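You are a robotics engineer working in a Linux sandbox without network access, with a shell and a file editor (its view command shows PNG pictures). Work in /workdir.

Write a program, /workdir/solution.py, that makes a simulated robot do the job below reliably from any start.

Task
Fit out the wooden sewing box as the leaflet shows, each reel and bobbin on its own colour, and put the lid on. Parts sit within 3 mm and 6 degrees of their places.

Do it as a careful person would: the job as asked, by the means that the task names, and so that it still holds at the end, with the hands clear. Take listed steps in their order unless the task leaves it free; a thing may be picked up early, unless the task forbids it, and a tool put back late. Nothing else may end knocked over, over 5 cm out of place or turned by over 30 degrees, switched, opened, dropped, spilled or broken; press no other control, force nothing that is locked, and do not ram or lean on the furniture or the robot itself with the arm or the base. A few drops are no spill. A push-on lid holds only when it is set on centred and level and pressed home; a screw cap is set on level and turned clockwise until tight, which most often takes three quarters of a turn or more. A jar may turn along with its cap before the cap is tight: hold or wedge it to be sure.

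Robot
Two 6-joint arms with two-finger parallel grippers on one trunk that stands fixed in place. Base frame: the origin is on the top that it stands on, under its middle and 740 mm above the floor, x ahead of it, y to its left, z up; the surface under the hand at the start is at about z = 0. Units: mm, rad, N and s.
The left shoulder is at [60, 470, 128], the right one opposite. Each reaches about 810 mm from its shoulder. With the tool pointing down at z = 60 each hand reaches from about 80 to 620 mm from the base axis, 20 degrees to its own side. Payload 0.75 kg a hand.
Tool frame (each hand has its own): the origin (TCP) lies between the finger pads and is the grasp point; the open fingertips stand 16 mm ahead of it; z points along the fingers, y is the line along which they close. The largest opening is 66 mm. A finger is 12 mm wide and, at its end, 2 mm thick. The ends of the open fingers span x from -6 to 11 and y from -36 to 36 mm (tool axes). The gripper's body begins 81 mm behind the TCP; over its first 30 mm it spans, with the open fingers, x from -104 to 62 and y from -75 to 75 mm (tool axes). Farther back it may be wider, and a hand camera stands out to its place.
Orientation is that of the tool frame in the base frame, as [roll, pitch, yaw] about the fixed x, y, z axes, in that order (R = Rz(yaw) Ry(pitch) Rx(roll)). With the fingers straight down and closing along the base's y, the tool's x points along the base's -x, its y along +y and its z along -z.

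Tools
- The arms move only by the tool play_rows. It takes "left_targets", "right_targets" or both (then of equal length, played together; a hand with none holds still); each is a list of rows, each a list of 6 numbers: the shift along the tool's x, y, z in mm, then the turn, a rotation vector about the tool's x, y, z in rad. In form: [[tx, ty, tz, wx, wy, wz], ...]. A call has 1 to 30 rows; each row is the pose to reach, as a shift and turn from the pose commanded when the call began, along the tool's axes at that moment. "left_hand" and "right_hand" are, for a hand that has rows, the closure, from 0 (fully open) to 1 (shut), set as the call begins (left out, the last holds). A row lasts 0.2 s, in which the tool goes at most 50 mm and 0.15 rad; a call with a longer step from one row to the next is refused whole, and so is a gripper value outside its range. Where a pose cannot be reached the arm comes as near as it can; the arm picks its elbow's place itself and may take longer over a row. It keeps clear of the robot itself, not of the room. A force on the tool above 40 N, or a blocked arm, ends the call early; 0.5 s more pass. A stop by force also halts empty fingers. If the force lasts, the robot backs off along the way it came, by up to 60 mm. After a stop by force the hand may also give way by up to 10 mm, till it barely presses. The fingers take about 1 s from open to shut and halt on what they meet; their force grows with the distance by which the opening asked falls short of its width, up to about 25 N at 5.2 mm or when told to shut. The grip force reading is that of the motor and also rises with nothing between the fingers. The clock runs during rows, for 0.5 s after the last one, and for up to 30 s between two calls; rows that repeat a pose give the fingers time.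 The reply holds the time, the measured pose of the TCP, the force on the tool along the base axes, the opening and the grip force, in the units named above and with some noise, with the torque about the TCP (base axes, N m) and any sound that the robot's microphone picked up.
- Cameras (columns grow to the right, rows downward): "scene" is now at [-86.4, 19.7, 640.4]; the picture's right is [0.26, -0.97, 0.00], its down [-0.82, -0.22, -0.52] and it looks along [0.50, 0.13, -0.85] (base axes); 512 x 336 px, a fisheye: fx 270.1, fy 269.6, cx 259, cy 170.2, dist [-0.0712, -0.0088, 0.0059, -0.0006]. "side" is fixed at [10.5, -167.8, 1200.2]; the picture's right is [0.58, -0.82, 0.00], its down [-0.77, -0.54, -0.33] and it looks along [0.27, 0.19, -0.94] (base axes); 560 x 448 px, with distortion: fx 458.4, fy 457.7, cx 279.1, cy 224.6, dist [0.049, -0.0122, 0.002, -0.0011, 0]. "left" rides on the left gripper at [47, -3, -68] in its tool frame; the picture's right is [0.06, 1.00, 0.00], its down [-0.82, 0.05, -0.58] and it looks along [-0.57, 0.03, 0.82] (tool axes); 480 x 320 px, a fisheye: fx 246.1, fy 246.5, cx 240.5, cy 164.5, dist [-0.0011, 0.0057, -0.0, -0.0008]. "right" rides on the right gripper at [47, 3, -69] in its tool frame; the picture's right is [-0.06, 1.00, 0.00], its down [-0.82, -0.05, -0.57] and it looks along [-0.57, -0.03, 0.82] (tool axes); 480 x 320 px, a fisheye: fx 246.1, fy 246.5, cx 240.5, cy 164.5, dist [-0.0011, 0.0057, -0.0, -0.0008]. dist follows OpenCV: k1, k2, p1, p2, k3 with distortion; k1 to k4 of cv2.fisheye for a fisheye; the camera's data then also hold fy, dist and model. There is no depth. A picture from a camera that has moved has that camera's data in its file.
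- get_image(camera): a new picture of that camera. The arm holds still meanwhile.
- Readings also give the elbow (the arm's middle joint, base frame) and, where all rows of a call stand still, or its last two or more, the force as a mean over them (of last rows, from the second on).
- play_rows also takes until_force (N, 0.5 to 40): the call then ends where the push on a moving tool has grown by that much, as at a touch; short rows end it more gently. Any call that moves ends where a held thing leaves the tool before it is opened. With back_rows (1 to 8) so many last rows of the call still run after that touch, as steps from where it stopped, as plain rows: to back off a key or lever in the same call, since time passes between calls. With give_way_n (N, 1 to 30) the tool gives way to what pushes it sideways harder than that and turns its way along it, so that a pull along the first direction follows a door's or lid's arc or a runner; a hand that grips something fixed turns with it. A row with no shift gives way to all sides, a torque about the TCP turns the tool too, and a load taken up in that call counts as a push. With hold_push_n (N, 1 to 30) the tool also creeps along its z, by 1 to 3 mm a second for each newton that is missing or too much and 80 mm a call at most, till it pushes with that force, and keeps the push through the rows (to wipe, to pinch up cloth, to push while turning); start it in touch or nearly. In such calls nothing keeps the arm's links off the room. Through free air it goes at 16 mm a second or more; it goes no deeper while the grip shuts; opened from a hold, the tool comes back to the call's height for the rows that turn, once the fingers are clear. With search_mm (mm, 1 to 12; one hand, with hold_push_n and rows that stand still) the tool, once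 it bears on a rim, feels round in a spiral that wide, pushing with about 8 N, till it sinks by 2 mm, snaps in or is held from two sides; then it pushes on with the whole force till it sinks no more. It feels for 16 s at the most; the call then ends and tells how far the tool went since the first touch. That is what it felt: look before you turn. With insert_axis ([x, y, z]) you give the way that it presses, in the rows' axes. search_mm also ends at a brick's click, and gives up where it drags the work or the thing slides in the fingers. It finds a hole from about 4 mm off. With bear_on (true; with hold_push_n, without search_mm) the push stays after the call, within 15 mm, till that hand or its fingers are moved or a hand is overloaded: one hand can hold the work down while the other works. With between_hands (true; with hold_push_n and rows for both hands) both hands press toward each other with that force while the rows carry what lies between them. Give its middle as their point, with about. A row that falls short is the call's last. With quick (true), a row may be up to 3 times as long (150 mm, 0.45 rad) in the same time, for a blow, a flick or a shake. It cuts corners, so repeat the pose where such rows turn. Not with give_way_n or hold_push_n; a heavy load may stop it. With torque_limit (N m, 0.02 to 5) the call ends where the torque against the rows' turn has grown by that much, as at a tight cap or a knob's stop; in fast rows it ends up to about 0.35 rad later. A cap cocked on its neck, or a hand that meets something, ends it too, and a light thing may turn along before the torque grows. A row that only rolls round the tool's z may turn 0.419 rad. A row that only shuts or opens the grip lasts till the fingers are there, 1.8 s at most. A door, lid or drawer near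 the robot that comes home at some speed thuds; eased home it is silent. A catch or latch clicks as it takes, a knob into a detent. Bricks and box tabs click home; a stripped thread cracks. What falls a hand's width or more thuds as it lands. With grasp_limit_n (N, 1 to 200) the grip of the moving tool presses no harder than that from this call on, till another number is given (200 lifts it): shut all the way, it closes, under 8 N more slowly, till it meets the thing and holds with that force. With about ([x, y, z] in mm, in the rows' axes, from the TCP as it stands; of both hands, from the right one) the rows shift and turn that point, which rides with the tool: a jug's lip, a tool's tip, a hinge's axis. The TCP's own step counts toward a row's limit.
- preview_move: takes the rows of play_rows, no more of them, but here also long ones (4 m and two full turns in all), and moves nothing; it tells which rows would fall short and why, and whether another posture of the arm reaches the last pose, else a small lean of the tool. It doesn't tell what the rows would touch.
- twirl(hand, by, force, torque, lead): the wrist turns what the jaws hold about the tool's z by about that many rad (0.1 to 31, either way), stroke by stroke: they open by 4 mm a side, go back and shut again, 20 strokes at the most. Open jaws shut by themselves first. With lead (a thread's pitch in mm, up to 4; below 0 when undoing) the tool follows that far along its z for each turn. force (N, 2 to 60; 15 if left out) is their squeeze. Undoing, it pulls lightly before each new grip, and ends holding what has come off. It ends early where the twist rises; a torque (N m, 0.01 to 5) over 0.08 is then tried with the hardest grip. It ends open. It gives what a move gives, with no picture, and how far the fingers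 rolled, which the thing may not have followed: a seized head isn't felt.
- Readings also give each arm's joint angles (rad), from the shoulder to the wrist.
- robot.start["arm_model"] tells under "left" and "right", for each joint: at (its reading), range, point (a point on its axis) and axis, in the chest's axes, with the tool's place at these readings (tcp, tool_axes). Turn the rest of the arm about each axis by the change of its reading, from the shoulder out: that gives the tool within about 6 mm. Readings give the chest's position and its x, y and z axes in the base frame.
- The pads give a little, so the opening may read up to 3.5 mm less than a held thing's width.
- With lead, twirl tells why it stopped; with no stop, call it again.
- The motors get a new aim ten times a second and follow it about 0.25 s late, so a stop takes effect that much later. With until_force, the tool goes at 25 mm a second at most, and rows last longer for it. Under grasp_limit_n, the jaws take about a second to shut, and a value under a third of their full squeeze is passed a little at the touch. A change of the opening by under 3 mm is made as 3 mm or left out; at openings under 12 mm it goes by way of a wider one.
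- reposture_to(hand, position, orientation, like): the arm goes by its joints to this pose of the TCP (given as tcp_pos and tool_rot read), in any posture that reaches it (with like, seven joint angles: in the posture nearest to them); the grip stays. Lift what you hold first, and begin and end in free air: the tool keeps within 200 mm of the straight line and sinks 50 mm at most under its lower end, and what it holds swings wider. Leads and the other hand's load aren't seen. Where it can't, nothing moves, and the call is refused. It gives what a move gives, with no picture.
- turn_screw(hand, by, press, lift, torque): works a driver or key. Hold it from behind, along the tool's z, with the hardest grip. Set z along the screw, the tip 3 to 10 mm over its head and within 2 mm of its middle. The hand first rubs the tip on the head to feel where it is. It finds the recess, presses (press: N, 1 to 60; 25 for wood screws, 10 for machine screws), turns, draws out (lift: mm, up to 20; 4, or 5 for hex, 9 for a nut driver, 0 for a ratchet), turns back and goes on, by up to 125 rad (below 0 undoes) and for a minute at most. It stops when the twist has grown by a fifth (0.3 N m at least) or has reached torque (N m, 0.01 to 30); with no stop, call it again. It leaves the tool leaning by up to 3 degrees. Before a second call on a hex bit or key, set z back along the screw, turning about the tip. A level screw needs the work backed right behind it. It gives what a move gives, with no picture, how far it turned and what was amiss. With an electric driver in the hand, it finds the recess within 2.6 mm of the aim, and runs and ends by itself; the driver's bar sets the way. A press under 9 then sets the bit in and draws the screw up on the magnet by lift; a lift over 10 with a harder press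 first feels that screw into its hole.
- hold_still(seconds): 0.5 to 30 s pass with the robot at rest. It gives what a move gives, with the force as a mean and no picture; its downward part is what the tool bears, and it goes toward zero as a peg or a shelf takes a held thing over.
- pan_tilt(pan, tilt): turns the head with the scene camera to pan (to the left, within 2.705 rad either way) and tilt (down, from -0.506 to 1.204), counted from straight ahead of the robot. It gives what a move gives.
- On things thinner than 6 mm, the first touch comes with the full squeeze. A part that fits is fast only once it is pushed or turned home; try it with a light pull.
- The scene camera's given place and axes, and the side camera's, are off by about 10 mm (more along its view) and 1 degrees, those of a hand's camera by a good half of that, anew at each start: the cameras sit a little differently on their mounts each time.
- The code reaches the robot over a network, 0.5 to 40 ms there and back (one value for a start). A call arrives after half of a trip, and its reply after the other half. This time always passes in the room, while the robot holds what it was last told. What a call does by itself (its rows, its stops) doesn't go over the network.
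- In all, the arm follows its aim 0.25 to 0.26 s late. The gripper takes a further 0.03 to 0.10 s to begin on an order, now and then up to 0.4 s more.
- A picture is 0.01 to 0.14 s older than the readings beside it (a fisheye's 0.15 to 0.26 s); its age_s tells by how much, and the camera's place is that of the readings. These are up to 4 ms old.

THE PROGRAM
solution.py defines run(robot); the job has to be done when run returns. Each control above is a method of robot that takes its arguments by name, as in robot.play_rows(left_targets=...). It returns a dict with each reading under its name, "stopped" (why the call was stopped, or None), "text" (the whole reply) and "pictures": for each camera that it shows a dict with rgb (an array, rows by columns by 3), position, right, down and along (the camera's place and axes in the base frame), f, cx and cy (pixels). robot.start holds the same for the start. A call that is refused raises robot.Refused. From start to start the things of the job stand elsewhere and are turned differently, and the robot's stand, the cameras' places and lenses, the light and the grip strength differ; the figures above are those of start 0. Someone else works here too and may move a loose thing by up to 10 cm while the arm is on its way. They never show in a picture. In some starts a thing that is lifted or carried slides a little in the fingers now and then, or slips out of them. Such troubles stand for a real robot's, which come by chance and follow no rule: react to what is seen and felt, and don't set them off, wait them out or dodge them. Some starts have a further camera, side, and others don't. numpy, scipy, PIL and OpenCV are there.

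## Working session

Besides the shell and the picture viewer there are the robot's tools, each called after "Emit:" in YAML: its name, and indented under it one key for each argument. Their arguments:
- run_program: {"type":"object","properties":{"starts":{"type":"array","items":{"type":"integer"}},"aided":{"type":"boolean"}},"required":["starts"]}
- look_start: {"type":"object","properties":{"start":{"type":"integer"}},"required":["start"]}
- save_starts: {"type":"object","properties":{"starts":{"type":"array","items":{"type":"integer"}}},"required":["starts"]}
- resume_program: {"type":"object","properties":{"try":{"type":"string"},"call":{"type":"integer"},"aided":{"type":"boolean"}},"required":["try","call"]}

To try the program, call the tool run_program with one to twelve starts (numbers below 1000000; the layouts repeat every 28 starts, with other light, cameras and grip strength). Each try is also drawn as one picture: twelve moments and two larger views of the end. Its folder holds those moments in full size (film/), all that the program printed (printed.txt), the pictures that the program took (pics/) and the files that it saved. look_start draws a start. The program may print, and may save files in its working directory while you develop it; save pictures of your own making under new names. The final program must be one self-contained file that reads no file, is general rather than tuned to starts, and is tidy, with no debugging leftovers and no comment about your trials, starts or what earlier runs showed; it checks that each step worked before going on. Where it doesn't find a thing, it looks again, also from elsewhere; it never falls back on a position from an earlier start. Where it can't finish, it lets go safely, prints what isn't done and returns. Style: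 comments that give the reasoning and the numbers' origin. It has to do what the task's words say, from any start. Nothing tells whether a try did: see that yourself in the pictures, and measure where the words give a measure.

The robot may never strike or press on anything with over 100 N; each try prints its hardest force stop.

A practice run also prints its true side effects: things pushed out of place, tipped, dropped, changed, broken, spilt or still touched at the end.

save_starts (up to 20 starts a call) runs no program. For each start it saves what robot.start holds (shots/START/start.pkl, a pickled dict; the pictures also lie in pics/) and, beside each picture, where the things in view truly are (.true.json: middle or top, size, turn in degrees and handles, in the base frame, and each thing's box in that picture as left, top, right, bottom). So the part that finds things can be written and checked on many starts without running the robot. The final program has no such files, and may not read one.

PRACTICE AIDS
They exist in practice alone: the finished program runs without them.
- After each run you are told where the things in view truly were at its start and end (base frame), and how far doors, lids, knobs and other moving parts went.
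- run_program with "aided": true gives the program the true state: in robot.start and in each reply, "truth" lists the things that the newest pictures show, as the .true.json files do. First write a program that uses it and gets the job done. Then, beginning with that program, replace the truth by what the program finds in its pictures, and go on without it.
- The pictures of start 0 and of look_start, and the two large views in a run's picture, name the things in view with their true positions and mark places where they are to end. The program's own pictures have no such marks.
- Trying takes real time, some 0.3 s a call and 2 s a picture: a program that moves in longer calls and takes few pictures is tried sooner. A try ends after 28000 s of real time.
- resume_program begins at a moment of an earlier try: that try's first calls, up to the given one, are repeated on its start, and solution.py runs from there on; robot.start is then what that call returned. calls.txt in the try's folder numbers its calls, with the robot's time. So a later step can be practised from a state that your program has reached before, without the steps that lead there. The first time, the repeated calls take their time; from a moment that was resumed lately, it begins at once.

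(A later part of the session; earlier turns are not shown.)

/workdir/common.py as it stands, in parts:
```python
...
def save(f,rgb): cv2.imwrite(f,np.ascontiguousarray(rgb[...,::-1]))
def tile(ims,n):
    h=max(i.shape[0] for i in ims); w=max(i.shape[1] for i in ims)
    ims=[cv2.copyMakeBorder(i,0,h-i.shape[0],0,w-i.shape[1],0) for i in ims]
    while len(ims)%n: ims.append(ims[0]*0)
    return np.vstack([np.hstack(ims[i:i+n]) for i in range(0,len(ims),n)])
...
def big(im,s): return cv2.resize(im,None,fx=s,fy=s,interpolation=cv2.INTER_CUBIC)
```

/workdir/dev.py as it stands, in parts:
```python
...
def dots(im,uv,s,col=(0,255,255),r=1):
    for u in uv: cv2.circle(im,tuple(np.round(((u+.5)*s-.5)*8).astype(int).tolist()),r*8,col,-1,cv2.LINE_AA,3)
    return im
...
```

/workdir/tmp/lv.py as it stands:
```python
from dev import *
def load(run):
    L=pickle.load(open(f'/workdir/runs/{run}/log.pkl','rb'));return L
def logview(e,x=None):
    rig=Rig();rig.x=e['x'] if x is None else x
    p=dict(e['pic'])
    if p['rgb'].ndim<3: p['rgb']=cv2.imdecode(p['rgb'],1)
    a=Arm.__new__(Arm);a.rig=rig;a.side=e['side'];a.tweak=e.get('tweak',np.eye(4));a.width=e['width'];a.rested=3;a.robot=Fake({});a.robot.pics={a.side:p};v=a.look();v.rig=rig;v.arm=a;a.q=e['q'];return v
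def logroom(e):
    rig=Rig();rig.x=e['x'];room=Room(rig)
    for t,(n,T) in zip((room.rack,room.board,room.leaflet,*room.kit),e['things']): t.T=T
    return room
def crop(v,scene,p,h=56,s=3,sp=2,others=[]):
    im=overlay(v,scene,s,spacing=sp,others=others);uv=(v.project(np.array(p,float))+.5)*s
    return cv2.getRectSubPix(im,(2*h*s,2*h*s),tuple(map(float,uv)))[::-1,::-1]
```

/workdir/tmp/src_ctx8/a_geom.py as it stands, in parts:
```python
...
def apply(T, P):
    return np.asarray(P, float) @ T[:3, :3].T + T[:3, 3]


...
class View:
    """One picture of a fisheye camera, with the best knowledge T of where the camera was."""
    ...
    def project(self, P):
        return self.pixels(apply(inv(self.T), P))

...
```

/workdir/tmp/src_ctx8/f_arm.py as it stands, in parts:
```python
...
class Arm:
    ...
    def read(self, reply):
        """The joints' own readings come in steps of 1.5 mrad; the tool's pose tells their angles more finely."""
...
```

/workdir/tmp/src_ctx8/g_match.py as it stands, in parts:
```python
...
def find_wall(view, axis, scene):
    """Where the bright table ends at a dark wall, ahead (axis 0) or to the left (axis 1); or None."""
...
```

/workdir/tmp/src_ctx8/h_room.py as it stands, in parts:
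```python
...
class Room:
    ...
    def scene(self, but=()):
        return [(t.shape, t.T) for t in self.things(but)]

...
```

Emit:
run_program:
  starts: [29,30,34,38,39,41,42,44,46,49,50,52]
  aided: true

```text
start 29: the program ran to its end; ended at 1131 s after 1031 calls; force stops 0; side effects: none; picture: runs/027_start29/film.png
truly, at the start (base frame, mm): wooden sewing box middle [326.0, 56.0, 34.0], turned -92.0 degrees; long divider middle [348.0, -200.0, 30.0], turned -16.0 degrees; short divider middle [357.0, -169.0, 30.0], turned -16.0 degrees; short divider middle [366.0, -138.0, 30.0], turned -16.0 degrees; red cotton reel middle [514.0, 368.0, 22.0], turned 116.0 degrees; red plastic bobbin middle [354.0, 265.0, 21.0], turned -90.0 degrees; blue cotton reel middle [476.0, 44.0, 22.0], turned -44.0 degrees; blue plastic bobbin middle [354.0, 445.0, 21.0], turned -90.0 degrees; green cotton reel middle [218.0, 501.0, 22.0], turned -79.0 degrees; green plastic bobbin middle [354.0, 385.0, 21.0], turned -90.0 degrees; yellow cotton reel middle [555.0, 301.0, 22.0], turned 9.0 degrees; yellow plastic bobbin middle [354.0, 325.0, 21.0], turned -90.0 degrees; pincushion middle [222.0, 400.0, 22.0], turned 59.0 degrees; round tape measure middle [107.0, 178.0, 11.0], turned 139.0 degrees; silver thimble middle [392.0, 332.0, 19.0], turned 41.0 degrees; needle case middle [192.0, 212.0, 25.0], turned -151.0 degrees
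truly, at the end (base frame, mm): wooden sewing box middle [326.0, 56.0, 34.0], turned -92.0 degrees; long divider middle [326.0, 56.0, 32.0], turned 89.0 degrees; short divider middle [327.0, 100.0, 32.0], turned -2.0 degrees; short divider middle [325.0, 12.0, 32.0], turned -2.0 degrees; red cotton reel middle [373.0, 163.0, 32.0], turned 29.0 degrees; red plastic bobbin middle [389.0, 73.0, 44.0], turned -38.0 degrees; blue cotton reel middle [366.0, -53.0, 32.0], turned -15.0 degrees; blue plastic bobbin middle [350.0, 37.0, 44.0], turned -118.0 degrees; green cotton reel middle [368.0, -13.0, 32.0], turned 55.0 degrees; green plastic bobbin middle [351.0, 74.0, 44.0], turned -119.0 degrees; yellow cotton reel middle [372.0, 123.0, 32.0], turned -66.0 degrees; yellow plastic bobbin middle [388.0, 35.0, 44.0], turned 101.0 degrees; pincushion middle [284.0, 146.0, 28.0], turned 67.0 degrees; round tape measure middle [278.0, -30.0, 21.0], turned 153.0 degrees; silver thimble middle [282.0, 76.0, 41.0], turned -35.0 degrees; needle case middle [281.0, 37.0, 35.0], turned 165.0 degrees
the fingers missed the yellow reel
the yellow reel is not to be found
The box is fitted out and its lid is on.
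cpu 102 pictures 214

start 30: the program ran to its end; ended at 1190 s after 1102 calls; force stops 0; side effects: none; picture: runs/027_start30/film.png
truly, at the start (base frame, mm): wooden sewing box middle [269.0, 54.0, 34.0], turned -147.0 degrees; long divider middle [395.0, -231.0, 30.0], turned -4.0 degrees; short divider middle [397.0, -199.0, 30.0], turned -4.0 degrees; short divider middle [399.0, -167.0, 30.0], turned -4.0 degrees; red cotton reel middle [465.0, 266.0, 22.0], turned 176.0 degrees; red plastic bobbin middle [354.0, 265.0, 21.0], turned -90.0 degrees; blue cotton reel middle [145.0, 268.0, 22.0], turned 52.0 degrees; blue plastic bobbin middle [354.0, 445.0, 21.0], turned -90.0 degrees; green cotton reel middle [219.0, 284.0, 22.0], turned 38.0 degrees; green plastic bobbin middle [354.0, 385.0, 21.0], turned -90.0 degrees; yellow cotton reel middle [508.0, 371.0, 22.0], turned 18.0 degrees; yellow plastic bobbin middle [354.0, 325.0, 21.0], turned -90.0 degrees; pincushion middle [251.0, 488.0, 23.0], turned 34.0 degrees; round tape measure middle [401.0, 568.0, 11.0], turned -125.0 degrees; silver thimble middle [293.0, 573.0, 11.0], turned -83.0 degrees; needle case middle [515.0, 422.0, 25.0], turned 73.0 degrees
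truly, at the end (base frame, mm): wooden sewing box middle [268.0, 55.0, 34.0], turned -146.0 degrees; long divider middle [268.0, 55.0, 32.0], turned 34.0 degrees; short divider middle [305.0, 80.0, 32.0], turned 124.0 degrees; short divider middle [232.0, 30.0, 32.0], turned 124.0 degrees; red cotton reel middle [383.0, 78.0, 32.0], turned 44.0 degrees; red plastic bobbin middle [319.0, 13.0, 44.0], turned -68.0 degrees; blue cotton reel middle [202.0, -41.0, 32.0], turned 70.0 degrees; blue plastic bobbin middle [266.0, 24.0, 44.0], turned -148.0 degrees; green cotton reel middle [236.0, -20.0, 32.0], turned -3.0 degrees; green plastic bobbin middle [298.0, 45.0, 44.0], turned -128.0 degrees; yellow cotton reel middle [350.0, 55.0, 32.0], turned 134.0 degrees; yellow plastic bobbin middle [287.0, -8.0, 44.0], turned -116.0 degrees; pincushion middle [317.0, 140.0, 28.0], turned -142.0 degrees; round tape measure middle [170.0, 44.0, 21.0], turned 102.0 degrees; silver thimble middle [260.0, 103.0, 41.0], turned 70.0 degrees; needle case middle [227.0, 80.0, 35.0], turned -67.0 degrees
The box is fitted out and its lid is on.
cpu 105 pictures 227

start 34: the program ran to its end; ended at 1440 s after 1113 calls; force stops 0; side effects: none; picture: runs/027_start34/film.png
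truly, at the start (base frame, mm): wooden sewing box middle [262.0, -10.0, 34.0], turned -91.0 degrees; long divider middle [320.0, -301.0, 30.0], turned 6.0 degrees; short divider middle [316.0, -269.0, 30.0], turned 6.0 degrees; short divider middle [313.0, -237.0, 30.0], turned 6.0 degrees; red cotton reel middle [163.0, 310.0, 30.0], turned -154.0 degrees; red plastic bobbin middle [268.0, 217.0, 21.0], turned -93.0 degrees; blue cotton reel middle [488.0, 296.0, 22.0], turned -144.0 degrees; blue plastic bobbin middle [278.0, 397.0, 21.0], turned -93.0 degrees; green cotton reel middle [240.0, 167.0, 25.0], turned -173.0 degrees; green plastic bobbin middle [275.0, 337.0, 21.0], turned -93.0 degrees; yellow cotton reel middle [415.0, 309.0, 22.0], turned -149.0 degrees; yellow plastic bobbin middle [272.0, 277.0, 21.0], turned -93.0 degrees; pincushion middle [348.0, 531.0, 18.0], turned -160.0 degrees; round tape measure middle [198.0, 526.0, 11.0], turned -127.0 degrees; silver thimble middle [528.0, 402.0, 11.0], turned 45.0 degrees; needle case middle [201.0, 421.0, 33.0], turned 122.0 degrees
truly, at the end (base frame, mm): wooden sewing box middle [262.0, -10.0, 34.0], turned -91.0 degrees; long divider middle [262.0, -10.0, 32.0], turned 89.0 degrees; short divider middle [263.0, 34.0, 32.0], turned -1.0 degrees; short divider middle [262.0, -54.0, 32.0], turned 179.0 degrees; red cotton reel middle [309.0, 97.0, 32.0], turned 130.0 degrees; red plastic bobbin middle [325.0, 7.0, 44.0], turned -23.0 degrees; blue cotton reel middle [304.0, -119.0, 32.0], turned 168.0 degrees; blue plastic bobbin middle [286.0, -29.0, 44.0], turned -81.0 degrees; green cotton reel middle [305.0, -79.0, 32.0], turned -4.0 degrees; green plastic bobbin middle [288.0, 9.0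, 44.0], turned -112.0 degrees; yellow cotton reel middle [307.0, 57.0, 32.0], turned 145.0 degrees; yellow plastic bobbin middle [325.0, -30.0, 44.0], turned 39.0 degrees; pincushion middle [221.0, 78.0, 28.0], turned -155.0 degrees; round tape measure middle [198.0, 526.0, 11.0], turned -127.0 degrees; silver thimble middle [220.0, 11.0, 41.0], turned -122.0 degrees; needle case middle [217.0, -29.0, 35.0], turned 136.0 degrees
no hand can get at the tape measure
no hand can get at the tape measure
no hand can get at the tape measure
no hand can get at the tape measure
no hand can get at the tape measure
no hand can get at the tape measure
no hand can get at the tape measure
no hand can get at the tape measure
no hand can get at the tape measure
Not done: tape measure, lid
cpu 210 pictures 194

start 38: the program ran to its end; ended at 96 s after 37 calls; force stops 0; side effects: none; picture: runs/027_start38/film.png
truly, at the start (base frame, mm): wooden sewing box middle [320.0, -34.0, 34.0], turned -172.0 degrees; long divider middle [332.0, -251.0, 30.0], turned -6.0 degrees; short divider middle [335.0, -219.0, 30.0], turned -6.0 degrees; short divider middle [338.0, -188.0, 30.0], turned -6.0 degrees; red cotton reel middle [431.0, 492.0, 22.0], turned 23.0 degrees; red plastic bobbin middle [354.0, 215.0, 21.0], turned -90.0 degrees; blue cotton reel middle [116.0, 103.0, 22.0], turned -158.0 degrees; blue plastic bobbin middle [354.0, 395.0, 21.0], turned -90.0 degrees; green cotton reel middle [346.0, 148.0, 14.0], turned 177.0 degrees; green plastic bobbin middle [354.0, 335.0, 21.0], turned -90.0 degrees; yellow cotton reel middle [456.0, 131.0, 22.0], turned -66.0 degrees; yellow plastic bobbin middle [354.0, 275.0, 21.0], turned -90.0 degrees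; pincushion middle [118.0, 219.0, 18.0], turned 105.0 degrees; round tape measure middle [236.0, 411.0, 18.0], turned -129.0 degrees; silver thimble middle [252.0, 262.0, 19.0], turned 93.0 degrees; needle case middle [208.0, 338.0, 9.0], turned -89.0 degrees
truly, at the end (base frame, mm): wooden sewing box middle [320.0, -34.0, 34.0], turned -172.0 degrees; long divider middle [332.0, -251.0, 30.0], turned -6.0 degrees; short divider middle [335.0, -219.0, 30.0], turned -6.0 degrees; short divider middle [338.0, -188.0, 30.0], turned -6.0 degrees; red cotton reel middle [431.0, 492.0, 22.0], turned 23.0 degrees; red plastic bobbin middle [354.0, 215.0, 21.0], turned -90.0 degrees; blue cotton reel middle [116.0, 103.0, 22.0], turned -158.0 degrees; blue plastic bobbin middle [354.0, 395.0, 21.0], turned -90.0 degrees; green cotton reel middle [346.0, 148.0, 14.0], turned 177.0 degrees; green plastic bobbin middle [354.0, 335.0, 21.0], turned -90.0 degrees; yellow cotton reel middle [456.0, 131.0, 22.0], turned -66.0 degrees; yellow plastic bobbin middle [354.0, 275.0, 21.0], turned -90.0 degrees; pincushion middle [118.0, 219.0, 18.0], turned 105.0 degrees; round tape measure middle [236.0, 411.0, 18.0], turned -129.0 degrees; silver thimble middle [252.0, 262.0, 19.0], turned 93.0 degrees; needle case middle [208.0, 338.0, 9.0], turned -89.0 degrees
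there is no clear way for the left arm
there is no clear way for the left arm
Not done: long divider, short divider, short divider, yellow reel, green reel, blue reel, red reel, yellow bobbin, green bobbin, blue bobbin, red bobbin, tape measure, needle case, thimble, pincushion, lid
cpu 36 pictures 15

start 39: the program ran to its end; ended at 1397 s after 1359 calls; force stops 0; side effects: none; picture: runs/027_start39/film.png
truly, at the start (base frame, mm): wooden sewing box middle [206.0, 35.0, 34.0], turned 93.0 degrees; long divider middle [364.0, -207.0, 30.0], turned 0.0 degrees; short divider middle [364.0, -175.0, 30.0], turned 0.0 degrees; short divider middle [364.0, -143.0, 30.0], turned 0.0 degrees; red cotton reel middle [433.0, 276.0, 30.0], turned 174.0 degrees; red plastic bobbin middle [354.0, 265.0, 21.0], turned -90.0 degrees; blue cotton reel middle [230.0, 550.0, 22.0], turned -35.0 degrees; blue plastic bobbin middle [354.0, 445.0, 21.0], turned -90.0 degrees; green cotton reel middle [387.0, 113.0, 22.0], turned 150.0 degrees; green plastic bobbin middle [354.0, 385.0, 21.0], turned -90.0 degrees; yellow cotton reel middle [414.0, 521.0, 14.0], turned 176.0 degrees; yellow plastic bobbin middle [354.0, 325.0, 21.0], turned -90.0 degrees; pincushion middle [571.0, 372.0, 18.0], turned -89.0 degrees; round tape measure middle [430.0, -30.0, 11.0], turned -165.0 degrees; silver thimble middle [486.0, 208.0, 11.0], turned 167.0 degrees; needle case middle [144.0, 319.0, 25.0], turned 125.0 degrees
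truly, at the end (base frame, mm): wooden sewing box middle [207.0, 39.0, 34.0], turned 93.0 degrees; long divider middle [207.0, 40.0, 32.0], turned 93.0 degrees; short divider middle [209.0, -4.0, 32.0], turned -177.0 degrees; short divider middle [205.0, 83.0, 32.0], turned 3.0 degrees; red cotton reel middle [169.0, -71.0, 32.0], turned 57.0 degrees; red plastic bobbin middle [145.0, 17.0, 44.0], turned 163.0 degrees; blue cotton reel middle [156.0, 145.0, 32.0], turned 124.0 degrees; blue plastic bobbin middle [181.0, 57.0, 44.0], turned 86.0 degrees; green cotton reel middle [159.0, 105.0, 32.0], turned 78.0 degrees; green plastic bobbin middle [183.0, 19.0, 44.0], turned -149.0 degrees; yellow cotton reel middle [167.0, -31.0, 32.0], turned 45.0 degrees; yellow plastic bobbin middle [143.0, 55.0, 44.0], turned 91.0 degrees; pincushion middle [256.0, -47.0, 28.0], turned -12.0 degrees; round tape measure middle [246.0, 129.0, 21.0], turned -63.0 degrees; silver thimble middle [252.0, 21.0, 41.0], turned 110.0 degrees; needle case middle [250.0, 62.0, 35.0], turned -123.0 degrees
the lid would not go in
The box is fitted out and its lid is on.
cpu 115 pictures 269

start 41: the program ran to its end; ended at 1194 s after 1210 calls; force stops 0; side effects: none; picture: runs/027_start41/film.png
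truly, at the start (base frame, mm): wooden sewing box middle [218.0, 20.0, 34.0], turned -5.0 degrees; long divider middle [364.0, -207.0, 30.0], turned 0.0 degrees; short divider middle [364.0, -175.0, 30.0], turned 0.0 degrees; short divider middle [364.0, -143.0, 30.0], turned 0.0 degrees; red cotton reel middle [534.0, 417.0, 22.0], turned -156.0 degrees; red plastic bobbin middle [354.0, 265.0, 21.0], turned -90.0 degrees; blue cotton reel middle [159.0, 299.0, 22.0], turned 125.0 degrees; blue plastic bobbin middle [354.0, 445.0, 21.0], turned -90.0 degrees; green cotton reel middle [158.0, 361.0, 22.0], turned 28.0 degrees; green plastic bobbin middle [354.0, 385.0, 21.0], turned -90.0 degrees; yellow cotton reel middle [582.0, 350.0, 22.0], turned -128.0 degrees; yellow plastic bobbin middle [354.0, 325.0, 21.0], turned -90.0 degrees; pincushion middle [479.0, 532.0, 18.0], turned 95.0 degrees; round tape measure middle [233.0, 249.0, 17.0], turned 18.0 degrees; silver thimble middle [536.0, 299.0, 11.0], turned 172.0 degrees; needle case middle [249.0, 319.0, 33.0], turned 154.0 degrees
truly, at the end (base frame, mm): wooden sewing box middle [218.0, 20.0, 34.0], turned -5.0 degrees; long divider middle [218.0, 19.0, 32.0], turned 175.0 degrees; short divider middle [174.0, 23.0, 32.0], turned 85.0 degrees; short divider middle [262.0, 15.0, 32.0], turned 85.0 degrees; red cotton reel middle [115.0, 73.0, 32.0], turned 47.0 degrees; red plastic bobbin middle [205.0, 84.0, 44.0], turned -121.0 degrees; blue cotton reel middle [330.0, 54.0, 32.0], turned -85.0 degrees; blue plastic bobbin middle [239.0, 43.0, 44.0], turned -61.0 degrees; green cotton reel middle [290.0, 57.0, 32.0], turned 129.0 degrees; green plastic bobbin middle [201.0, 46.0, 44.0], turned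 -54.0 degrees; yellow cotton reel middle [155.0, 69.0, 32.0], turned 61.0 degrees; yellow plastic bobbin middle [243.0, 81.0, 44.0], turned -128.0 degrees; pincushion middle [126.0, -18.0, 28.0], turned -80.0 degrees; round tape measure middle [301.0, -32.0, 21.0], turned 49.0 degrees; silver thimble middle [195.0, -24.0, 41.0], turned 16.0 degrees; needle case middle [234.0, -25.0, 35.0], turned 30.0 degrees
the long divider would not go in
The box is fitted out and its lid is on.
cpu 87 pictures 228

start 42: the program ran to its end; ended at 1428 s after 1329 calls; force stops 0; side effects: none; picture: runs/027_start42/film.png
truly, at the start (base frame, mm): wooden sewing box middle [262.0, 41.0, 34.0], turned -82.0 degrees; long divider middle [364.0, -207.0, 30.0], turned 0.0 degrees; short divider middle [364.0, -175.0, 30.0], turned 0.0 degrees; short divider middle [364.0, -143.0, 30.0], turned 0.0 degrees; red cotton reel middle [557.0, 317.0, 22.0], turned 7.0 degrees; red plastic bobbin middle [336.0, 285.0, 21.0], turned -90.0 degrees; blue cotton reel middle [462.0, 363.0, 14.0], turned 89.0 degrees; blue plastic bobbin middle [334.0, 465.0, 21.0], turned -90.0 degrees; green cotton reel middle [346.0, 556.0, 22.0], turned -73.0 degrees; green plastic bobbin middle [335.0, 405.0, 21.0], turned -90.0 degrees; yellow cotton reel middle [427.0, 162.0, 22.0], turned -140.0 degrees; yellow plastic bobbin middle [335.0, 345.0, 21.0], turned -90.0 degrees; pincushion middle [268.0, 520.0, 21.0], turned 76.0 degrees; round tape measure middle [216.0, 282.0, 18.0], turned -91.0 degrees; silver thimble middle [230.0, 394.0, 19.0], turned -14.0 degrees; needle case middle [177.0, 223.0, 25.0], turned -38.0 degrees
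truly, at the end (base frame, mm): wooden sewing box middle [263.0, 43.0, 34.0], turned -82.0 degrees; long divider middle [263.0, 43.0, 32.0], turned 98.0 degrees; short divider middle [257.0, 87.0, 32.0], turned -172.0 degrees; short divider middle [269.0, 0.0, 32.0], turned -172.0 degrees; red cotton reel middle [291.0, 156.0, 32.0], turned -157.0 degrees; red plastic bobbin middle [322.0, 71.0, 44.0], turned -47.0 degrees; blue cotton reel middle [323.0, -57.0, 32.0], turned 24.0 degrees; blue plastic bobbin middle [290.0, 28.0, 44.0], turned 178.0 degrees; green cotton reel middle [317.0, -18.0, 32.0], turned 141.0 degrees; green plastic bobbin middle [285.0, 66.0, 44.0], turned -171.0 degrees; yellow cotton reel middle [297.0, 117.0, 32.0], turned -177.0 degrees; yellow plastic bobbin middle [329.0, 33.0, 44.0], turned -70.0 degrees; pincushion middle [205.0, 125.0, 28.0], turned -57.0 degrees; round tape measure middle [233.0, -49.0, 21.0], turned -22.0 degrees; silver thimble middle [217.0, 56.0, 41.0], turned -21.0 degrees; needle case middle [222.0, 17.0, 35.0], turned -13.0 degrees
the fingers missed the green reel
the green reel is not to be found
The box is fitted out and its lid is on.
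cpu 134 pictures 264

start 44: the program ran to its end; ended at 1232 s after 1182 calls; force stops 0; side effects: none; picture: runs/027_start44/film.png
truly, at the start (base frame, mm): wooden sewing box middle [305.0, 16.0, 34.0], turned 0.0 degrees; long divider middle [312.0, -205.0, 30.0], turned 21.0 degrees; short divider middle [300.0, -175.0, 30.0], turned 21.0 degrees; short divider middle [289.0, -146.0, 30.0], turned 21.0 degrees; red cotton reel middle [493.0, 210.0, 22.0], turned 78.0 degrees; red plastic bobbin middle [354.0, 215.0, 21.0], turned -90.0 degrees; blue cotton reel middle [570.0, 365.0, 22.0], turned 91.0 degrees; blue plastic bobbin middle [354.0, 395.0, 21.0], turned -90.0 degrees; green cotton reel middle [342.0, 511.0, 22.0], turned 170.0 degrees; green plastic bobbin middle [354.0, 335.0, 21.0], turned -90.0 degrees; yellow cotton reel middle [198.0, 182.0, 22.0], turned 19.0 degrees; yellow plastic bobbin middle [354.0, 275.0, 21.0], turned -90.0 degrees; pincushion middle [260.0, 426.0, 26.0], turned 127.0 degrees; round tape measure middle [381.0, 160.0, 15.0], turned 164.0 degrees; silver thimble middle [433.0, 263.0, 19.0], turned -53.0 degrees; needle case middle [414.0, 455.0, 9.0], turned -1.0 degrees
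truly, at the end (base frame, mm): wooden sewing box middle [305.0, 17.0, 34.0], turned 0.0 degrees; long divider middle [305.0, 16.0, 32.0], turned 0.0 degrees; short divider middle [261.0, 16.0, 32.0], turned 90.0 degrees; short divider middle [349.0, 17.0, 32.0], turned 90.0 degrees; red cotton reel middle [196.0, 60.0, 32.0], turned -78.0 degrees; red plastic bobbin middle [285.0, 79.0, 44.0], turned -120.0 degrees; blue cotton reel middle [413.0, 61.0, 32.0], turned 101.0 degrees; blue plastic bobbin middle [324.0, 42.0, 44.0], turned -56.0 degrees; green cotton reel middle [373.0, 61.0, 32.0], turned 47.0 degrees; green plastic bobbin middle [286.0, 42.0, 44.0], turned -79.0 degrees; yellow cotton reel middle [237.0, 60.0, 32.0], turned 79.0 degrees; yellow plastic bobbin middle [323.0, 79.0, 44.0], turned 154.0 degrees; pincushion middle [217.0, -29.0, 28.0], turned 64.0 degrees; round tape measure middle [393.0, -27.0, 21.0], turned -156.0 degrees; silver thimble middle [286.0, -26.0, 41.0], turned -22.0 degrees; needle case middle [325.0, -27.0, 35.0], turned -130.0 degrees
the fingers missed the lid
The box is fitted out and its lid is on.
cpu 114 pictures 241

start 46: the program ran to its end; ended at 963 s after 846 calls; force stops 0; side effects: none; picture: runs/027_start46/film.png
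truly, at the start (base frame, mm): wooden sewing box middle [279.0, -9.0, 34.0], turned -90.0 degrees; long divider middle [309.0, -281.0, 30.0], turned -15.0 degrees; short divider middle [317.0, -250.0, 30.0], turned -15.0 degrees; short divider middle [325.0, -219.0, 30.0], turned -15.0 degrees; red cotton reel middle [100.0, 29.0, 22.0], turned -100.0 degrees; red plastic bobbin middle [304.0, 215.0, 21.0], turned -90.0 degrees; blue cotton reel middle [393.0, 221.0, 30.0], turned -126.0 degrees; blue plastic bobbin middle [304.0, 395.0, 21.0], turned -90.0 degrees; green cotton reel middle [246.0, 402.0, 30.0], turned -157.0 degrees; green plastic bobbin middle [304.0, 335.0, 21.0], turned -90.0 degrees; yellow cotton reel middle [396.0, 505.0, 22.0], turned 39.0 degrees; yellow plastic bobbin middle [304.0, 275.0, 21.0], turned -90.0 degrees; pincushion middle [64.0, 219.0, 18.0], turned 49.0 degrees; round tape measure middle [407.0, 335.0, 16.0], turned -64.0 degrees; silver thimble middle [94.0, 115.0, 11.0], turned 0.0 degrees; needle case middle [548.0, 218.0, 25.0], turned -34.0 degrees
truly, at the end (base frame, mm): wooden sewing box middle [279.0, -8.0, 34.0], turned -90.0 degrees; long divider middle [279.0, -8.0, 32.0], turned 90.0 degrees; short divider middle [279.0, 36.0, 32.0], turned 0.0 degrees; short divider middle [279.0, -52.0, 32.0], turned 0.0 degrees; red cotton reel middle [323.0, 100.0, 32.0], turned -128.0 degrees; red plastic bobbin middle [342.0, 12.0, 44.0], turned 136.0 degrees; blue cotton reel middle [323.0, -116.0, 32.0], turned 175.0 degrees; blue plastic bobbin middle [304.0, -27.0, 44.0], turned -100.0 degrees; green cotton reel middle [323.0, -76.0, 32.0], turned -164.0 degrees; green plastic bobbin middle [304.0, 11.0, 44.0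], turned -74.0 degrees; yellow cotton reel middle [322.0, 60.0, 32.0], turned -170.0 degrees; yellow plastic bobbin middle [342.0, -27.0, 44.0], turned 42.0 degrees; pincushion middle [64.0, 219.0, 18.0], turned 49.0 degrees; round tape measure middle [235.0, -95.0, 21.0], turned 163.0 degrees; silver thimble middle [94.0, 115.0, 11.0], turned 0.0 degrees; needle case middle [236.0, -28.0, 35.0], turned -112.0 degrees
there is no clear way for the left arm
there is no clear way for the left arm
there is no clear way for the left arm
there is no clear way for the left arm
there is no clear way for the left arm
there is no clear way for the left arm
there is no clear way for the left arm
there is no clear way for the left arm
there is no clear way for the left arm
there is no clear way for the left arm
there is no clear way for the left arm
there is no clear way for the left arm
Not done: thimble, pincushion, lid
cpu 137 pictures 154

start 49: the program ran to its end; ended at 1312 s after 1178 calls; force stops 0; side effects: none; picture: runs/027_start49/film.png
truly, at the start (base frame, mm): wooden sewing box middle [246.0, 42.0, 34.0], turned -167.0 degrees; long divider middle [324.0, -207.0, 30.0], turned 2.0 degrees; short divider middle [322.0, -175.0, 30.0], turned 2.0 degrees; short divider middle [321.0, -143.0, 30.0], turned 2.0 degrees; red cotton reel middle [467.0, 344.0, 22.0], turned 151.0 degrees; red plastic bobbin middle [354.0, 265.0, 21.0], turned -90.0 degrees; blue cotton reel middle [119.0, 204.0, 22.0], turned 90.0 degrees; blue plastic bobbin middle [354.0, 445.0, 21.0], turned -90.0 degrees; green cotton reel middle [553.0, 462.0, 22.0], turned -17.0 degrees; green plastic bobbin middle [354.0, 385.0, 21.0], turned -90.0 degrees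; yellow cotton reel middle [491.0, 210.0, 22.0], turned 103.0 degrees; yellow plastic bobbin middle [354.0, 325.0, 21.0], turned -90.0 degrees; pincushion middle [231.0, 461.0, 23.0], turned 66.0 degrees; round tape measure middle [165.0, 346.0, 11.0], turned 47.0 degrees; silver thimble middle [341.0, 204.0, 9.0], turned 179.0 degrees; needle case middle [292.0, 392.0, 33.0], turned -153.0 degrees
truly, at the end (base frame, mm): wooden sewing box middle [246.0, 42.0, 34.0], turned -167.0 degrees; long divider middle [246.0, 43.0, 32.0], turned -167.0 degrees; short divider middle [289.0, 52.0, 32.0], turned 103.0 degrees; short divider middle [203.0, 33.0, 32.0], turned 103.0 degrees; red cotton reel middle [361.0, 24.0, 32.0], turned -180.0 degrees; red plastic bobbin middle [279.0, -14.0, 44.0], turned -113.0 degrees; blue cotton reel middle [151.0, -26.0, 32.0], turned 44.0 degrees; blue plastic bobbin middle [233.0, 14.0, 44.0], turned -73.0 degrees; green cotton reel middle [190.0, -16.0, 32.0], turned 180.0 degrees; green plastic bobbin middle [270.0, 23.0, 44.0], turned -148.0 degrees; yellow cotton reel middle [322.0, 15.0, 32.0], turned 147.0 degrees; yellow plastic bobbin middle [242.0, -23.0, 44.0], turned -138.0 degrees; pincushion middle [322.0, 106.0, 28.0], turned -144.0 degrees; round tape measure middle [151.0, 65.0, 21.0], turned 109.0 degrees; silver thimble middle [257.0, 89.0, 41.0], turned -25.0 degrees; needle case middle [216.0, 80.0, 35.0], turned 47.0 degrees
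The box is fitted out and its lid is on.
cpu 116 pictures 241

start 50: the program ran to its end; ended at 104 s after 33 calls; force stops 0; side effects: none; picture: runs/027_start50/film.png
truly, at the start (base frame, mm): wooden sewing box middle [320.0, -35.0, 34.0], turned -12.0 degrees; long divider middle [360.0, -257.0, 30.0], turned 1.0 degrees; short divider middle [359.0, -225.0, 30.0], turned 1.0 degrees; short divider middle [358.0, -194.0, 30.0], turned 1.0 degrees; red cotton reel middle [455.0, 152.0, 14.0], turned -134.0 degrees; red plastic bobbin middle [354.0, 215.0, 21.0], turned -90.0 degrees; blue cotton reel middle [141.0, 309.0, 22.0], turned -176.0 degrees; blue plastic bobbin middle [354.0, 395.0, 21.0], turned -90.0 degrees; green cotton reel middle [187.0, 174.0, 22.0], turned -96.0 degrees; green plastic bobbin middle [354.0, 335.0, 21.0], turned -90.0 degrees; yellow cotton reel middle [546.0, 409.0, 22.0], turned 56.0 degrees; yellow plastic bobbin middle [354.0, 275.0, 21.0], turned -90.0 degrees; pincushion middle [230.0, 488.0, 18.0], turned -115.0 degrees; round tape measure middle [298.0, 231.0, 19.0], turned -96.0 degrees; silver thimble middle [342.0, 151.0, 11.0], turned -42.0 degrees; needle case middle [548.0, 314.0, 25.0], turned 67.0 degrees
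truly, at the end (base frame, mm): wooden sewing box middle [320.0, -35.0, 34.0], turned -12.0 degrees; long divider middle [360.0, -257.0, 30.0], turned 1.0 degrees; short divider middle [359.0, -225.0, 30.0], turned 1.0 degrees; short divider middle [358.0, -194.0, 30.0], turned 1.0 degrees; red cotton reel middle [455.0, 152.0, 14.0], turned -134.0 degrees; red plastic bobbin middle [354.0, 215.0, 21.0], turned -90.0 degrees; blue cotton reel middle [141.0, 309.0, 22.0], turned -176.0 degrees; blue plastic bobbin middle [354.0, 395.0, 21.0], turned -90.0 degrees; green cotton reel middle [187.0, 174.0, 22.0], turned -96.0 degrees; green plastic bobbin middle [354.0, 335.0, 21.0], turned -90.0 degrees; yellow cotton reel middle [546.0, 409.0, 22.0], turned 56.0 degrees; yellow plastic bobbin middle [354.0, 275.0, 21.0], turned -90.0 degrees; pincushion middle [230.0, 488.0, 18.0], turned -115.0 degrees; round tape measure middle [298.0, 231.0, 19.0], turned -96.0 degrees; silver thimble middle [342.0, 151.0, 11.0], turned -42.0 degrees; needle case middle [548.0, 314.0, 25.0], turned 67.0 degrees
there is no clear way for the left arm
there is no clear way for the left arm
Not done: long divider, short divider, short divider, yellow reel, green reel, blue reel, red reel, yellow bobbin, green bobbin, blue bobbin, red bobbin, tape measure, needle case, thimble, pincushion, lid
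cpu 44 pictures 13

start 52: the program ran to its end; ended at 1095 s after 1027 calls; force stops 0; side effects: none; picture: runs/027_start52/film.png
truly, at the start (base frame, mm): wooden sewing box middle [224.0, 55.0, 34.0], turned 91.0 degrees; long divider middle [304.0, -201.0, 30.0], turned 5.0 degrees; short divider middle [301.0, -169.0, 30.0], turned 5.0 degrees; short divider middle [299.0, -137.0, 30.0], turned 5.0 degrees; red cotton reel middle [388.0, 114.0, 22.0], turned 11.0 degrees; red plastic bobbin middle [354.0, 265.0, 21.0], turned -90.0 degrees; blue cotton reel middle [474.0, 271.0, 22.0], turned -70.0 degrees; blue plastic bobbin middle [354.0, 445.0, 21.0], turned -90.0 degrees; green cotton reel middle [443.0, 519.0, 14.0], turned -177.0 degrees; green plastic bobbin middle [354.0, 385.0, 21.0], turned -90.0 degrees; yellow cotton reel middle [494.0, 389.0, 22.0], turned 44.0 degrees; yellow plastic bobbin middle [354.0, 325.0, 21.0], turned -90.0 degrees; pincushion middle [220.0, 436.0, 21.0], turned 128.0 degrees; round tape measure middle [187.0, 290.0, 11.0], turned -143.0 degrees; silver thimble middle [436.0, 185.0, 11.0], turned -123.0 degrees; needle case middle [317.0, 387.0, 33.0], turned -65.0 degrees
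truly, at the end (base frame, mm): wooden sewing box middle [224.0, 55.0, 34.0], turned 91.0 degrees; long divider middle [224.0, 55.0, 32.0], turned 91.0 degrees; short divider middle [224.0, 11.0, 32.0], turned -179.0 degrees; short divider middle [224.0, 99.0, 32.0], turned -179.0 degrees; red cotton reel middle [181.0, -54.0, 32.0], turned -4.0 degrees; red plastic bobbin middle [160.0, 35.0, 44.0], turned -29.0 degrees; blue cotton reel middle [179.0, 162.0, 32.0], turned -127.0 degrees; blue plastic bobbin middle [198.0, 73.0, 44.0], turned -108.0 degrees; green cotton reel middle [179.0, 122.0, 32.0], turned -175.0 degrees; green plastic bobbin middle [199.0, 35.0, 44.0], turned -76.0 degrees; yellow cotton reel middle [181.0, -13.0, 32.0], turned -45.0 degrees; yellow plastic bobbin middle [161.0, 74.0, 44.0], turned -151.0 degrees; pincushion middle [270.0, -33.0, 28.0], turned 71.0 degrees; round tape measure middle [267.0, 144.0, 21.0], turned 112.0 degrees; silver thimble middle [269.0, 34.0, 41.0], turned 162.0 degrees; needle case middle [268.0, 75.0, 35.0], turned -144.0 degrees
the fingers missed the tape measure
the tape measure is not to be found
The box is fitted out and its lid is on.
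cpu 103 pictures 211
```

```bash
cd /workdir; for s in 38 50; do echo == $s; cat runs/027_start$s/notes.txt | cut -c1-150 | grep -v "large\|check" | head -32; done; echo == 46; grep -n "wall\|==\|TROUBLE\|refused" runs/027_start46/notes.txt | tail -22; echo == 34;  grep -n "wall\|tape" runs/027_start34/notes.txt | head -20
```

```text
== 38
  1 mount 0.99
  2 mount 0.94
  2 box 0.85
  2 rack 0.85
  2 lid 0.91
  2 wall 0 744.00
  2 wall 1 573.00
  2 calibrate left None
  2 calibrate left None
  2 calibrate left None
  2 calibrate left None
  2 calibrate left None
  2 calibrate left None
  3 calibrate right (1778, (0.84), 1)
  4 calibrate right (1864, (0.86), 1)
  5 calibrate right (1826, (0.91), 2)
  6 calibrate right (1644, (0.84), 2)
  7 calibrate right (1551, (0.89), 1)
  8 calibrate right (1562, (0.86), 1)
  9 found blue bobbin 0.76 [113. 106.  10.] 1.53
  9 found needle case 0.66 [ 432. -302.    9.] 1.55
  9 sweep right 252.82 0.85
 10 found red bobbin 0.88 [358. 214.  21.] 0.01
 10 found yellow reel 0.87 [460. 130.  22.] 0.04
 10 found pincushion 0.87 [122. 218.  18.] 0.02
 10 found blue reel 0.86 [119. 103.  22.] 0.01
 10 found yellow bobbin 0.82 [359. 277.  18.] 1.62
 10 found green reel 0.81 [351. 147.  12.] 1.66
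 10 found green bobbin 0.81 [359. 337.  18.] 1.60
 10 found blue bobbin 0.64 [ 93. 122.  11.] 1.51
 10 found thimble 0.53 [329. 149.  17.] 1.67
 10 sweep right 295.40 0.75
== 50
  1 mount 0.98
  2 mount 0.96
  2 box 0.74
  2 rack 0.80
  2 lid 0.67
  2 wall 0 714.00
  2 wall 1 582.00
  2 calibrate left None
  2 calibrate left None
  2 calibrate left None
  2 calibrate left None
  2 calibrate left None
  3 calibrate left (1698, (0.89), 4)
  4 calibrate right (1785, (0.88), 4)
  5 calibrate right (1684, (0.89), 8)
  6 calibrate right (1740, (0.9), 5)
  7 calibrate right (1639, (0.87), 11)
  8 calibrate right (1772, (0.89), 4)
  9 calibrate right (1727, (0.88), 11)
 10 found pincushion 0.92 [232. 485.  17.] 0.01
 10 found blue bobbin 0.92 [353. 390.  21.] 0.05
 10 found green reel 0.89 [181. 173.  22.] 0.01
 10 found yellow reel 0.88 [545. 401.  22.] 0.04
 10 found red bobbin 0.87 [350. 211.  21.] 0.01
 10 found tape measure 0.83 [294. 227.  19.] 0.01
 10 found green bobbin 0.81 [352. 331.  21.] 0.01
 10 found red reel 0.81 [448. 146.  15.] 1.54
 10 found yellow bobbin 0.79 [351. 271.  21.] 0.03
 10 found thimble 0.81 [336. 147.  11.] 0.02
 10 sweep left 367.78 0.85
 11 sweep left 323.22 0.75
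 12 found blue reel 0.91 [133. 304.  22.] 0.04
== 46
270:116 == green bobbin left seat 3.99 [309.3 329.9  14.8] 0.03
271:116 refused there is no clear way for the left arm
272:116 == green bobbin left seat 4.27 [309.3 329.9  14.8] 0.03
273:116 refused there is no clear way for the left arm
274:116 == green bobbin left seat 4.68 [309.3 329.9  14.8] 0.03
275:116 refused there is no clear way for the left arm
276:116 == green bobbin left seat 4.79 [309.3 329.9  14.8] 0.03
290:122 == blue bobbin left seat 5.67 [312.2 388.   14.7] 0.01
306:128 == red bobbin left seat 8.71 [306.3 213.3   8. ] 0.03
328:137 == tape measure left table 24.67 [408.2 332.1   8.2] 0.25
337:142 == tape measure left seat 18.48 [461.9 260.1   0.3] 0.02
351:148 == needle case left seat 3.34 [553.4 212.   -0.3] 0.01
364:154 TROUBLE there is no clear way for the left arm
365:154 TROUBLE there is no clear way for the left arm
366:154 TROUBLE there is no clear way for the left arm
367:154 TROUBLE there is no clear way for the left arm
368:154 TROUBLE there is no clear way for the left arm
369:154 TROUBLE there is no clear way for the left arm
370:154 TROUBLE there is no clear way for the left arm
371:154 TROUBLE there is no clear way for the left arm
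372:154 TROUBLE there is no clear way for the left arm
373:154 TROUBLE there is no clear way for the left arm
== 34
6:  2 wall 0 711.00
7:  2 wall 1 591.00
48: 18 found tape measure 0.78 [189. 531.  11.] 0.02
233:113 check tape measure 0.81 0.78
276:132 check tape measure 0.86 0.83
303:144 == tape measure left table 23.79 [188.5 530.7   0.7] 0.02
305:144 == tape measure left table 23.95 [188.5 530.7   0.7] 0.02
307:144 == tape measure left table 26.86 [188.5 530.7   0.7] 0.02
309:144 TROUBLE no hand can get at the tape measure
310:144 == tape measure left table 23.79 [188.5 530.7   0.7] 0.02
312:144 == tape measure left table 23.95 [188.5 530.7   0.7] 0.02
314:144 == tape measure left table 26.86 [188.5 530.7   0.7] 0.02
316:144 TROUBLE no hand can get at the tape measure
317:144 == tape measure left table 23.79 [188.5 530.7   0.7] 0.02
319:144 == tape measure left table 23.95 [188.5 530.7   0.7] 0.02
321:144 == tape measure left table 26.86 [188.5 530.7   0.7] 0.02
323:144 TROUBLE no hand can get at the tape measure
324:144 == tape measure left table 23.79 [188.5 530.7   0.7] 0.02
326:144 == tape measure left table 23.95 [188.5 530.7   0.7] 0.02
328:144 == tape measure left table 26.86 [188.5 530.7   0.7] 0.02
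```

```bash
cd /workdir && for f in runs/0{26,27}*/notes.txt; do s=${f#*start}; s=${s%/*}; echo $((s%28)) $s $(grep " wall " $f | awk '{print $4}'); done | sort -n; cat > tmp/w1.py <<'EOF'
from dev import *
ims=[]
for r in sys.argv[1:]:
    L=pickle.load(open(f'runs/{r}/log.pkl','rb'));v=View.__new__(View);v.__dict__=L['head'][0]
    im=big(np.clip(v.rgb*1.2,0,255).astype(np.uint8),1.6)
    for k,T in L['log'][-1]['walls'].items():
        P=apply(T,[(25,y,0) for y in range(-800,800,25)]);dots(im,v.project(P),1.6)
    ims.append(im)
save('tmp/o.png',tile(ims,2))
EOF
./py tmp/w1.py 027_start38 027_start50 027_start46 027_start34
```

```text
0 0 750.00 618.00
1 29 741.00 639.00
2 30 735.00 645.00
4 4 687.00 654.00
5 5 711.00 618.00
6 34 711.00 591.00
7 7 774.00 627.00
8 8 714.00 603.00
9 9 714.00 627.00
10 38 744.00 573.00
11 39 756.00 651.00
12 12 729.00 663.00
13 41 765.00 654.00
14 42 738.00 630.00
16 44 771.00 597.00
17 17 771.00 669.00
18 46 690.00 585.00
21 49 741.00 663.00
22 50 714.00 582.00
24 52 771.00 651.00
```

View /workdir/tmp/o.png

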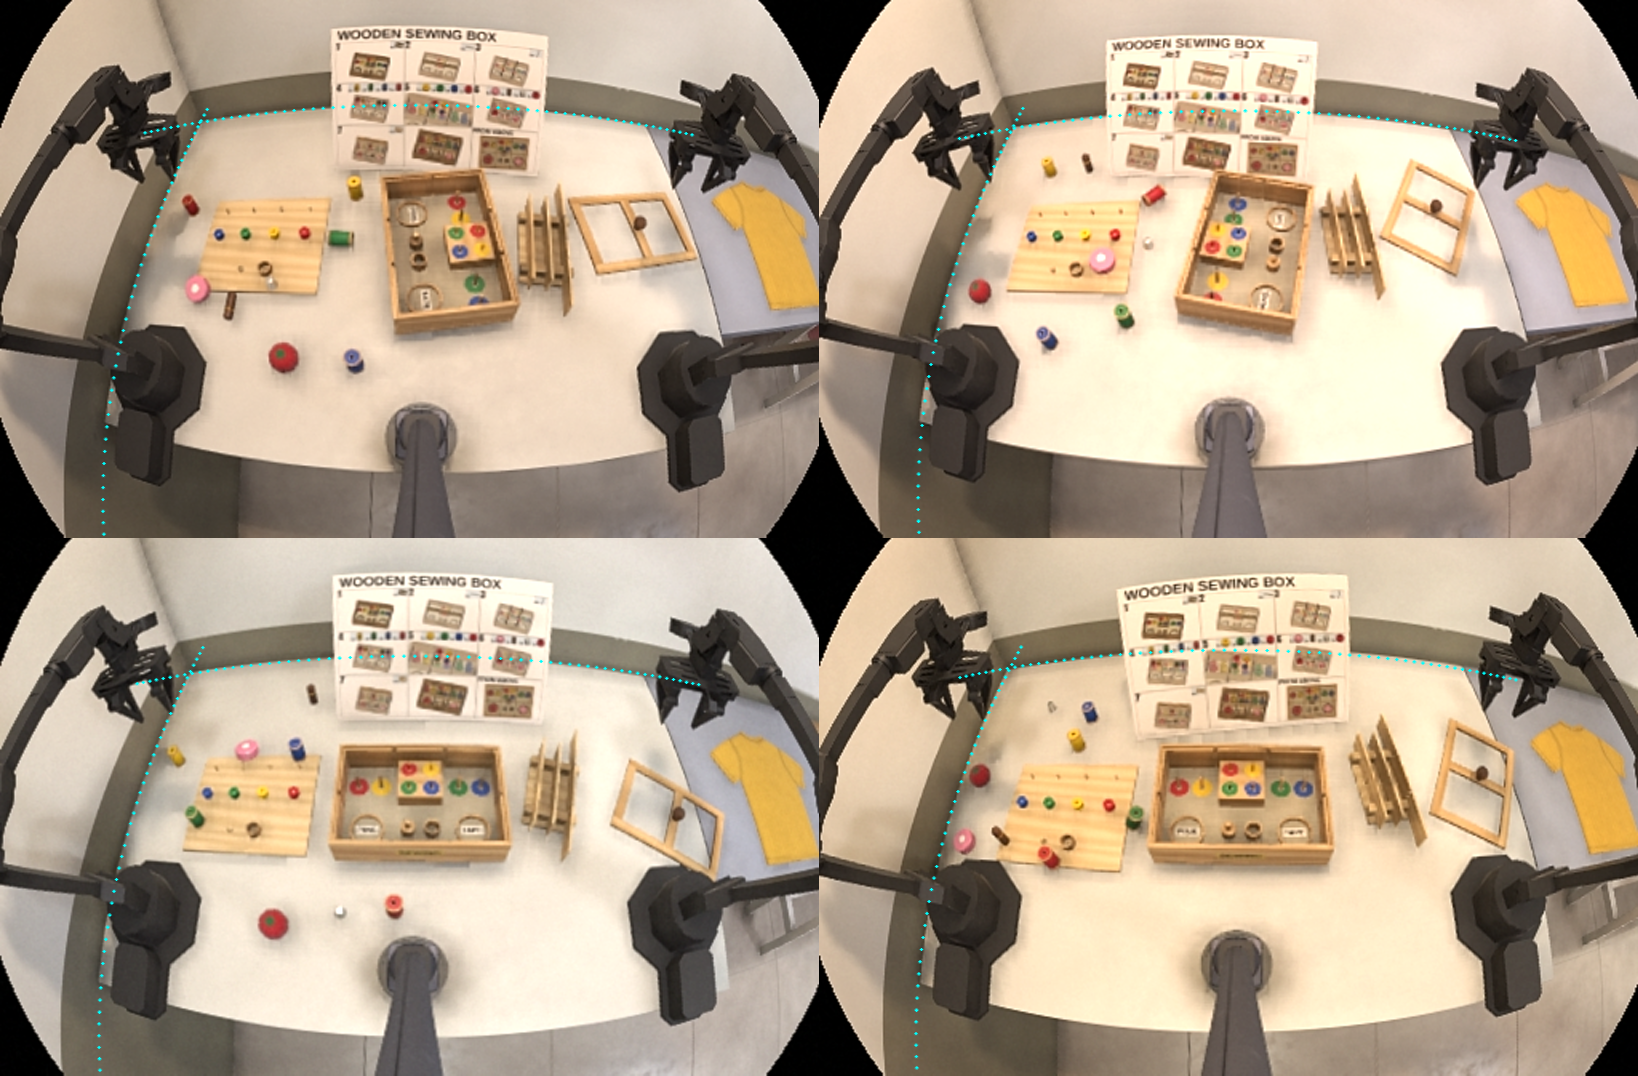

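```bash
cd /workdir && cat > tmp/w2.py <<'EOF'
exec(open('tmp/lv.py').read())
for r in sys.argv[1:]:
    L=load(r)['log'];out=[[],[]]
    for i,e in enumerate(L[14:],15):
        if e['held'] or e['side']!='left' or len(out[1])>7: continue
        v=logview(dict(e,tweak=np.eye(4)),L[-1]['x']);room=logroom(e)
        for ax in (0,1):
            w=find_wall(v,ax,room.scene())
            if w and len(out[ax])<8: out[ax].append(int(w))
    print(r,[int(T[k,3]+25) for k,T in L[-1]['walls'].items()],out)
EOF
./py tmp/w2.py 027_start{34,46,29,30,44,42} 026_start{7,9,8}
```

```text
027_start34 [711, 591] [[687, 684, 693, 687, 687, 687, 687, 699], [597, 597, 600, 600, 597, 600, 600, 600]]
027_start46 [690, 585] [[705, 705, 705, 705, 702, 705, 702, 705], [588, 591, 588, 594, 585, 591, 594, 591]]
027_start29 [741, 639] [[741, 744, 744, 744, 744, 744, 609, 741], [648, 651, 651, 651, 648, 648, 651, 648]]
027_start30 [735, 645] [[753, 753, 756, 753, 756, 753, 756, 756], [645, 645, 642, 648, 648, 645, 642, 648]]
027_start44 [771, 597] [[750, 753, 753, 753, 756, 756, 753, 759], [597, 600, 597, 597, 600, 600, 600, 597]]
027_start42 [738, 630] [[744, 744, 738, 738, 738, 738, 738, 738], [642, 642, 645, 642, 645, 642, 642, 645]]
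026_start7 [774, 627] [[753, 750, 753, 756, 756, 756, 540, 540], [597, 597, 597, 600, 597, 594, 597, 597]]
026_start9 [714, 627] [[702, 702, 699, 693, 696, 696, 699, 693], [591, 588, 594, 594, 591, 591, 588, 594]]
026_start8 [714, 603] [[750, 750, 756, 744, 744, 744, 744, 744], [648, 645, 645, 645, 645, 645, 645, 645]]
```

```bash
cd /workdir && sed -n 303,309p runs/027_start34/notes.txt; for s in 29 30 34 39 41 42 44 46 49 52; do echo == $s; grep "refused\|TROUBLE" runs/027_start$s/notes.txt | cut -c1-100 | awk '{k=$0; sub(/^ *[0-9]+ /,"",k); if(!(k in c)){o[++n]=k; f[k]=$1}; c[k]++} END{for(i=1;i<=n;i++) print "   ",f[o[i]],c[o[i]]"x",o[i]}'; echo -n "   attempts: "; grep attempts runs/027_start$s/notes.txt | awk '{printf "%s ",$3}'; echo; done
```

```text
144 == tape measure left table 23.79 [188.5 530.7   0.7] 0.02
144 refused the arm was held back
144 == tape measure left table 23.95 [188.5 530.7   0.7] 0.02
144 refused the arm was held back
144 == tape measure left table 26.86 [188.5 530.7   0.7] 0.02
144 refused the arm was held back
144 TROUBLE no hand can get at the tape measure
== 29
    77 1x TROUBLE the fingers missed the yellow reel
    80 1x TROUBLE the yellow reel is not to be found
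    87 1x refused the hand would come too near to the robot
   attempts: 1 1 1 1 1 1 1 1 1 1 1 1 1 1 1 2 
== 30
   attempts: 1 1 4 1 1 1 1 1 1 1 1 1 1 1 1 2 
== 34
    144 31x refused the arm was held back
    144 9x TROUBLE no hand can get at the tape measure
   attempts: 1 2 1 1 1 2 1 1 1 1 1 1 1 1 
== 39
    235 1x TROUBLE the lid would not go in
   attempts: 1 1 1 1 1 1 1 2 1 1 1 1 1 1 1 6 
== 41
    60 1x TROUBLE the long divider would not go in
    124 5x refused the hand would come too near to the robot
   attempts: 3 1 1 1 1 1 1 1 1 1 1 1 1 1 1 1 
== 42
    105 1x TROUBLE the fingers missed the green reel
    108 1x TROUBLE the green reel is not to be found
   attempts: 2 1 2 1 1 1 1 1 1 1 1 1 1 1 1 7 
== 44
    210 1x TROUBLE the fingers missed the lid
   attempts: 3 4 1 1 1 1 1 1 1 1 1 1 1 2 1 3 
== 46
    103 21x refused there is no clear way for the left arm
    154 10x TROUBLE there is no clear way for the left arm
   attempts: 3 1 1 1 1 1 1 1 1 1 1 1 1 
== 49
    127 4x refused the hand would come too near to the robot
   attempts: 2 1 3 1 1 1 1 1 1 1 1 1 1 1 1 4 
== 52
    138 1x TROUBLE the fingers missed the tape measure
    141 1x TROUBLE the tape measure is not to be found
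    142 1x refused the hand would come too near to the robot
   attempts: 1 1 1 1 1 1 1 1 1 1 1 1 1 1 1 3 
```

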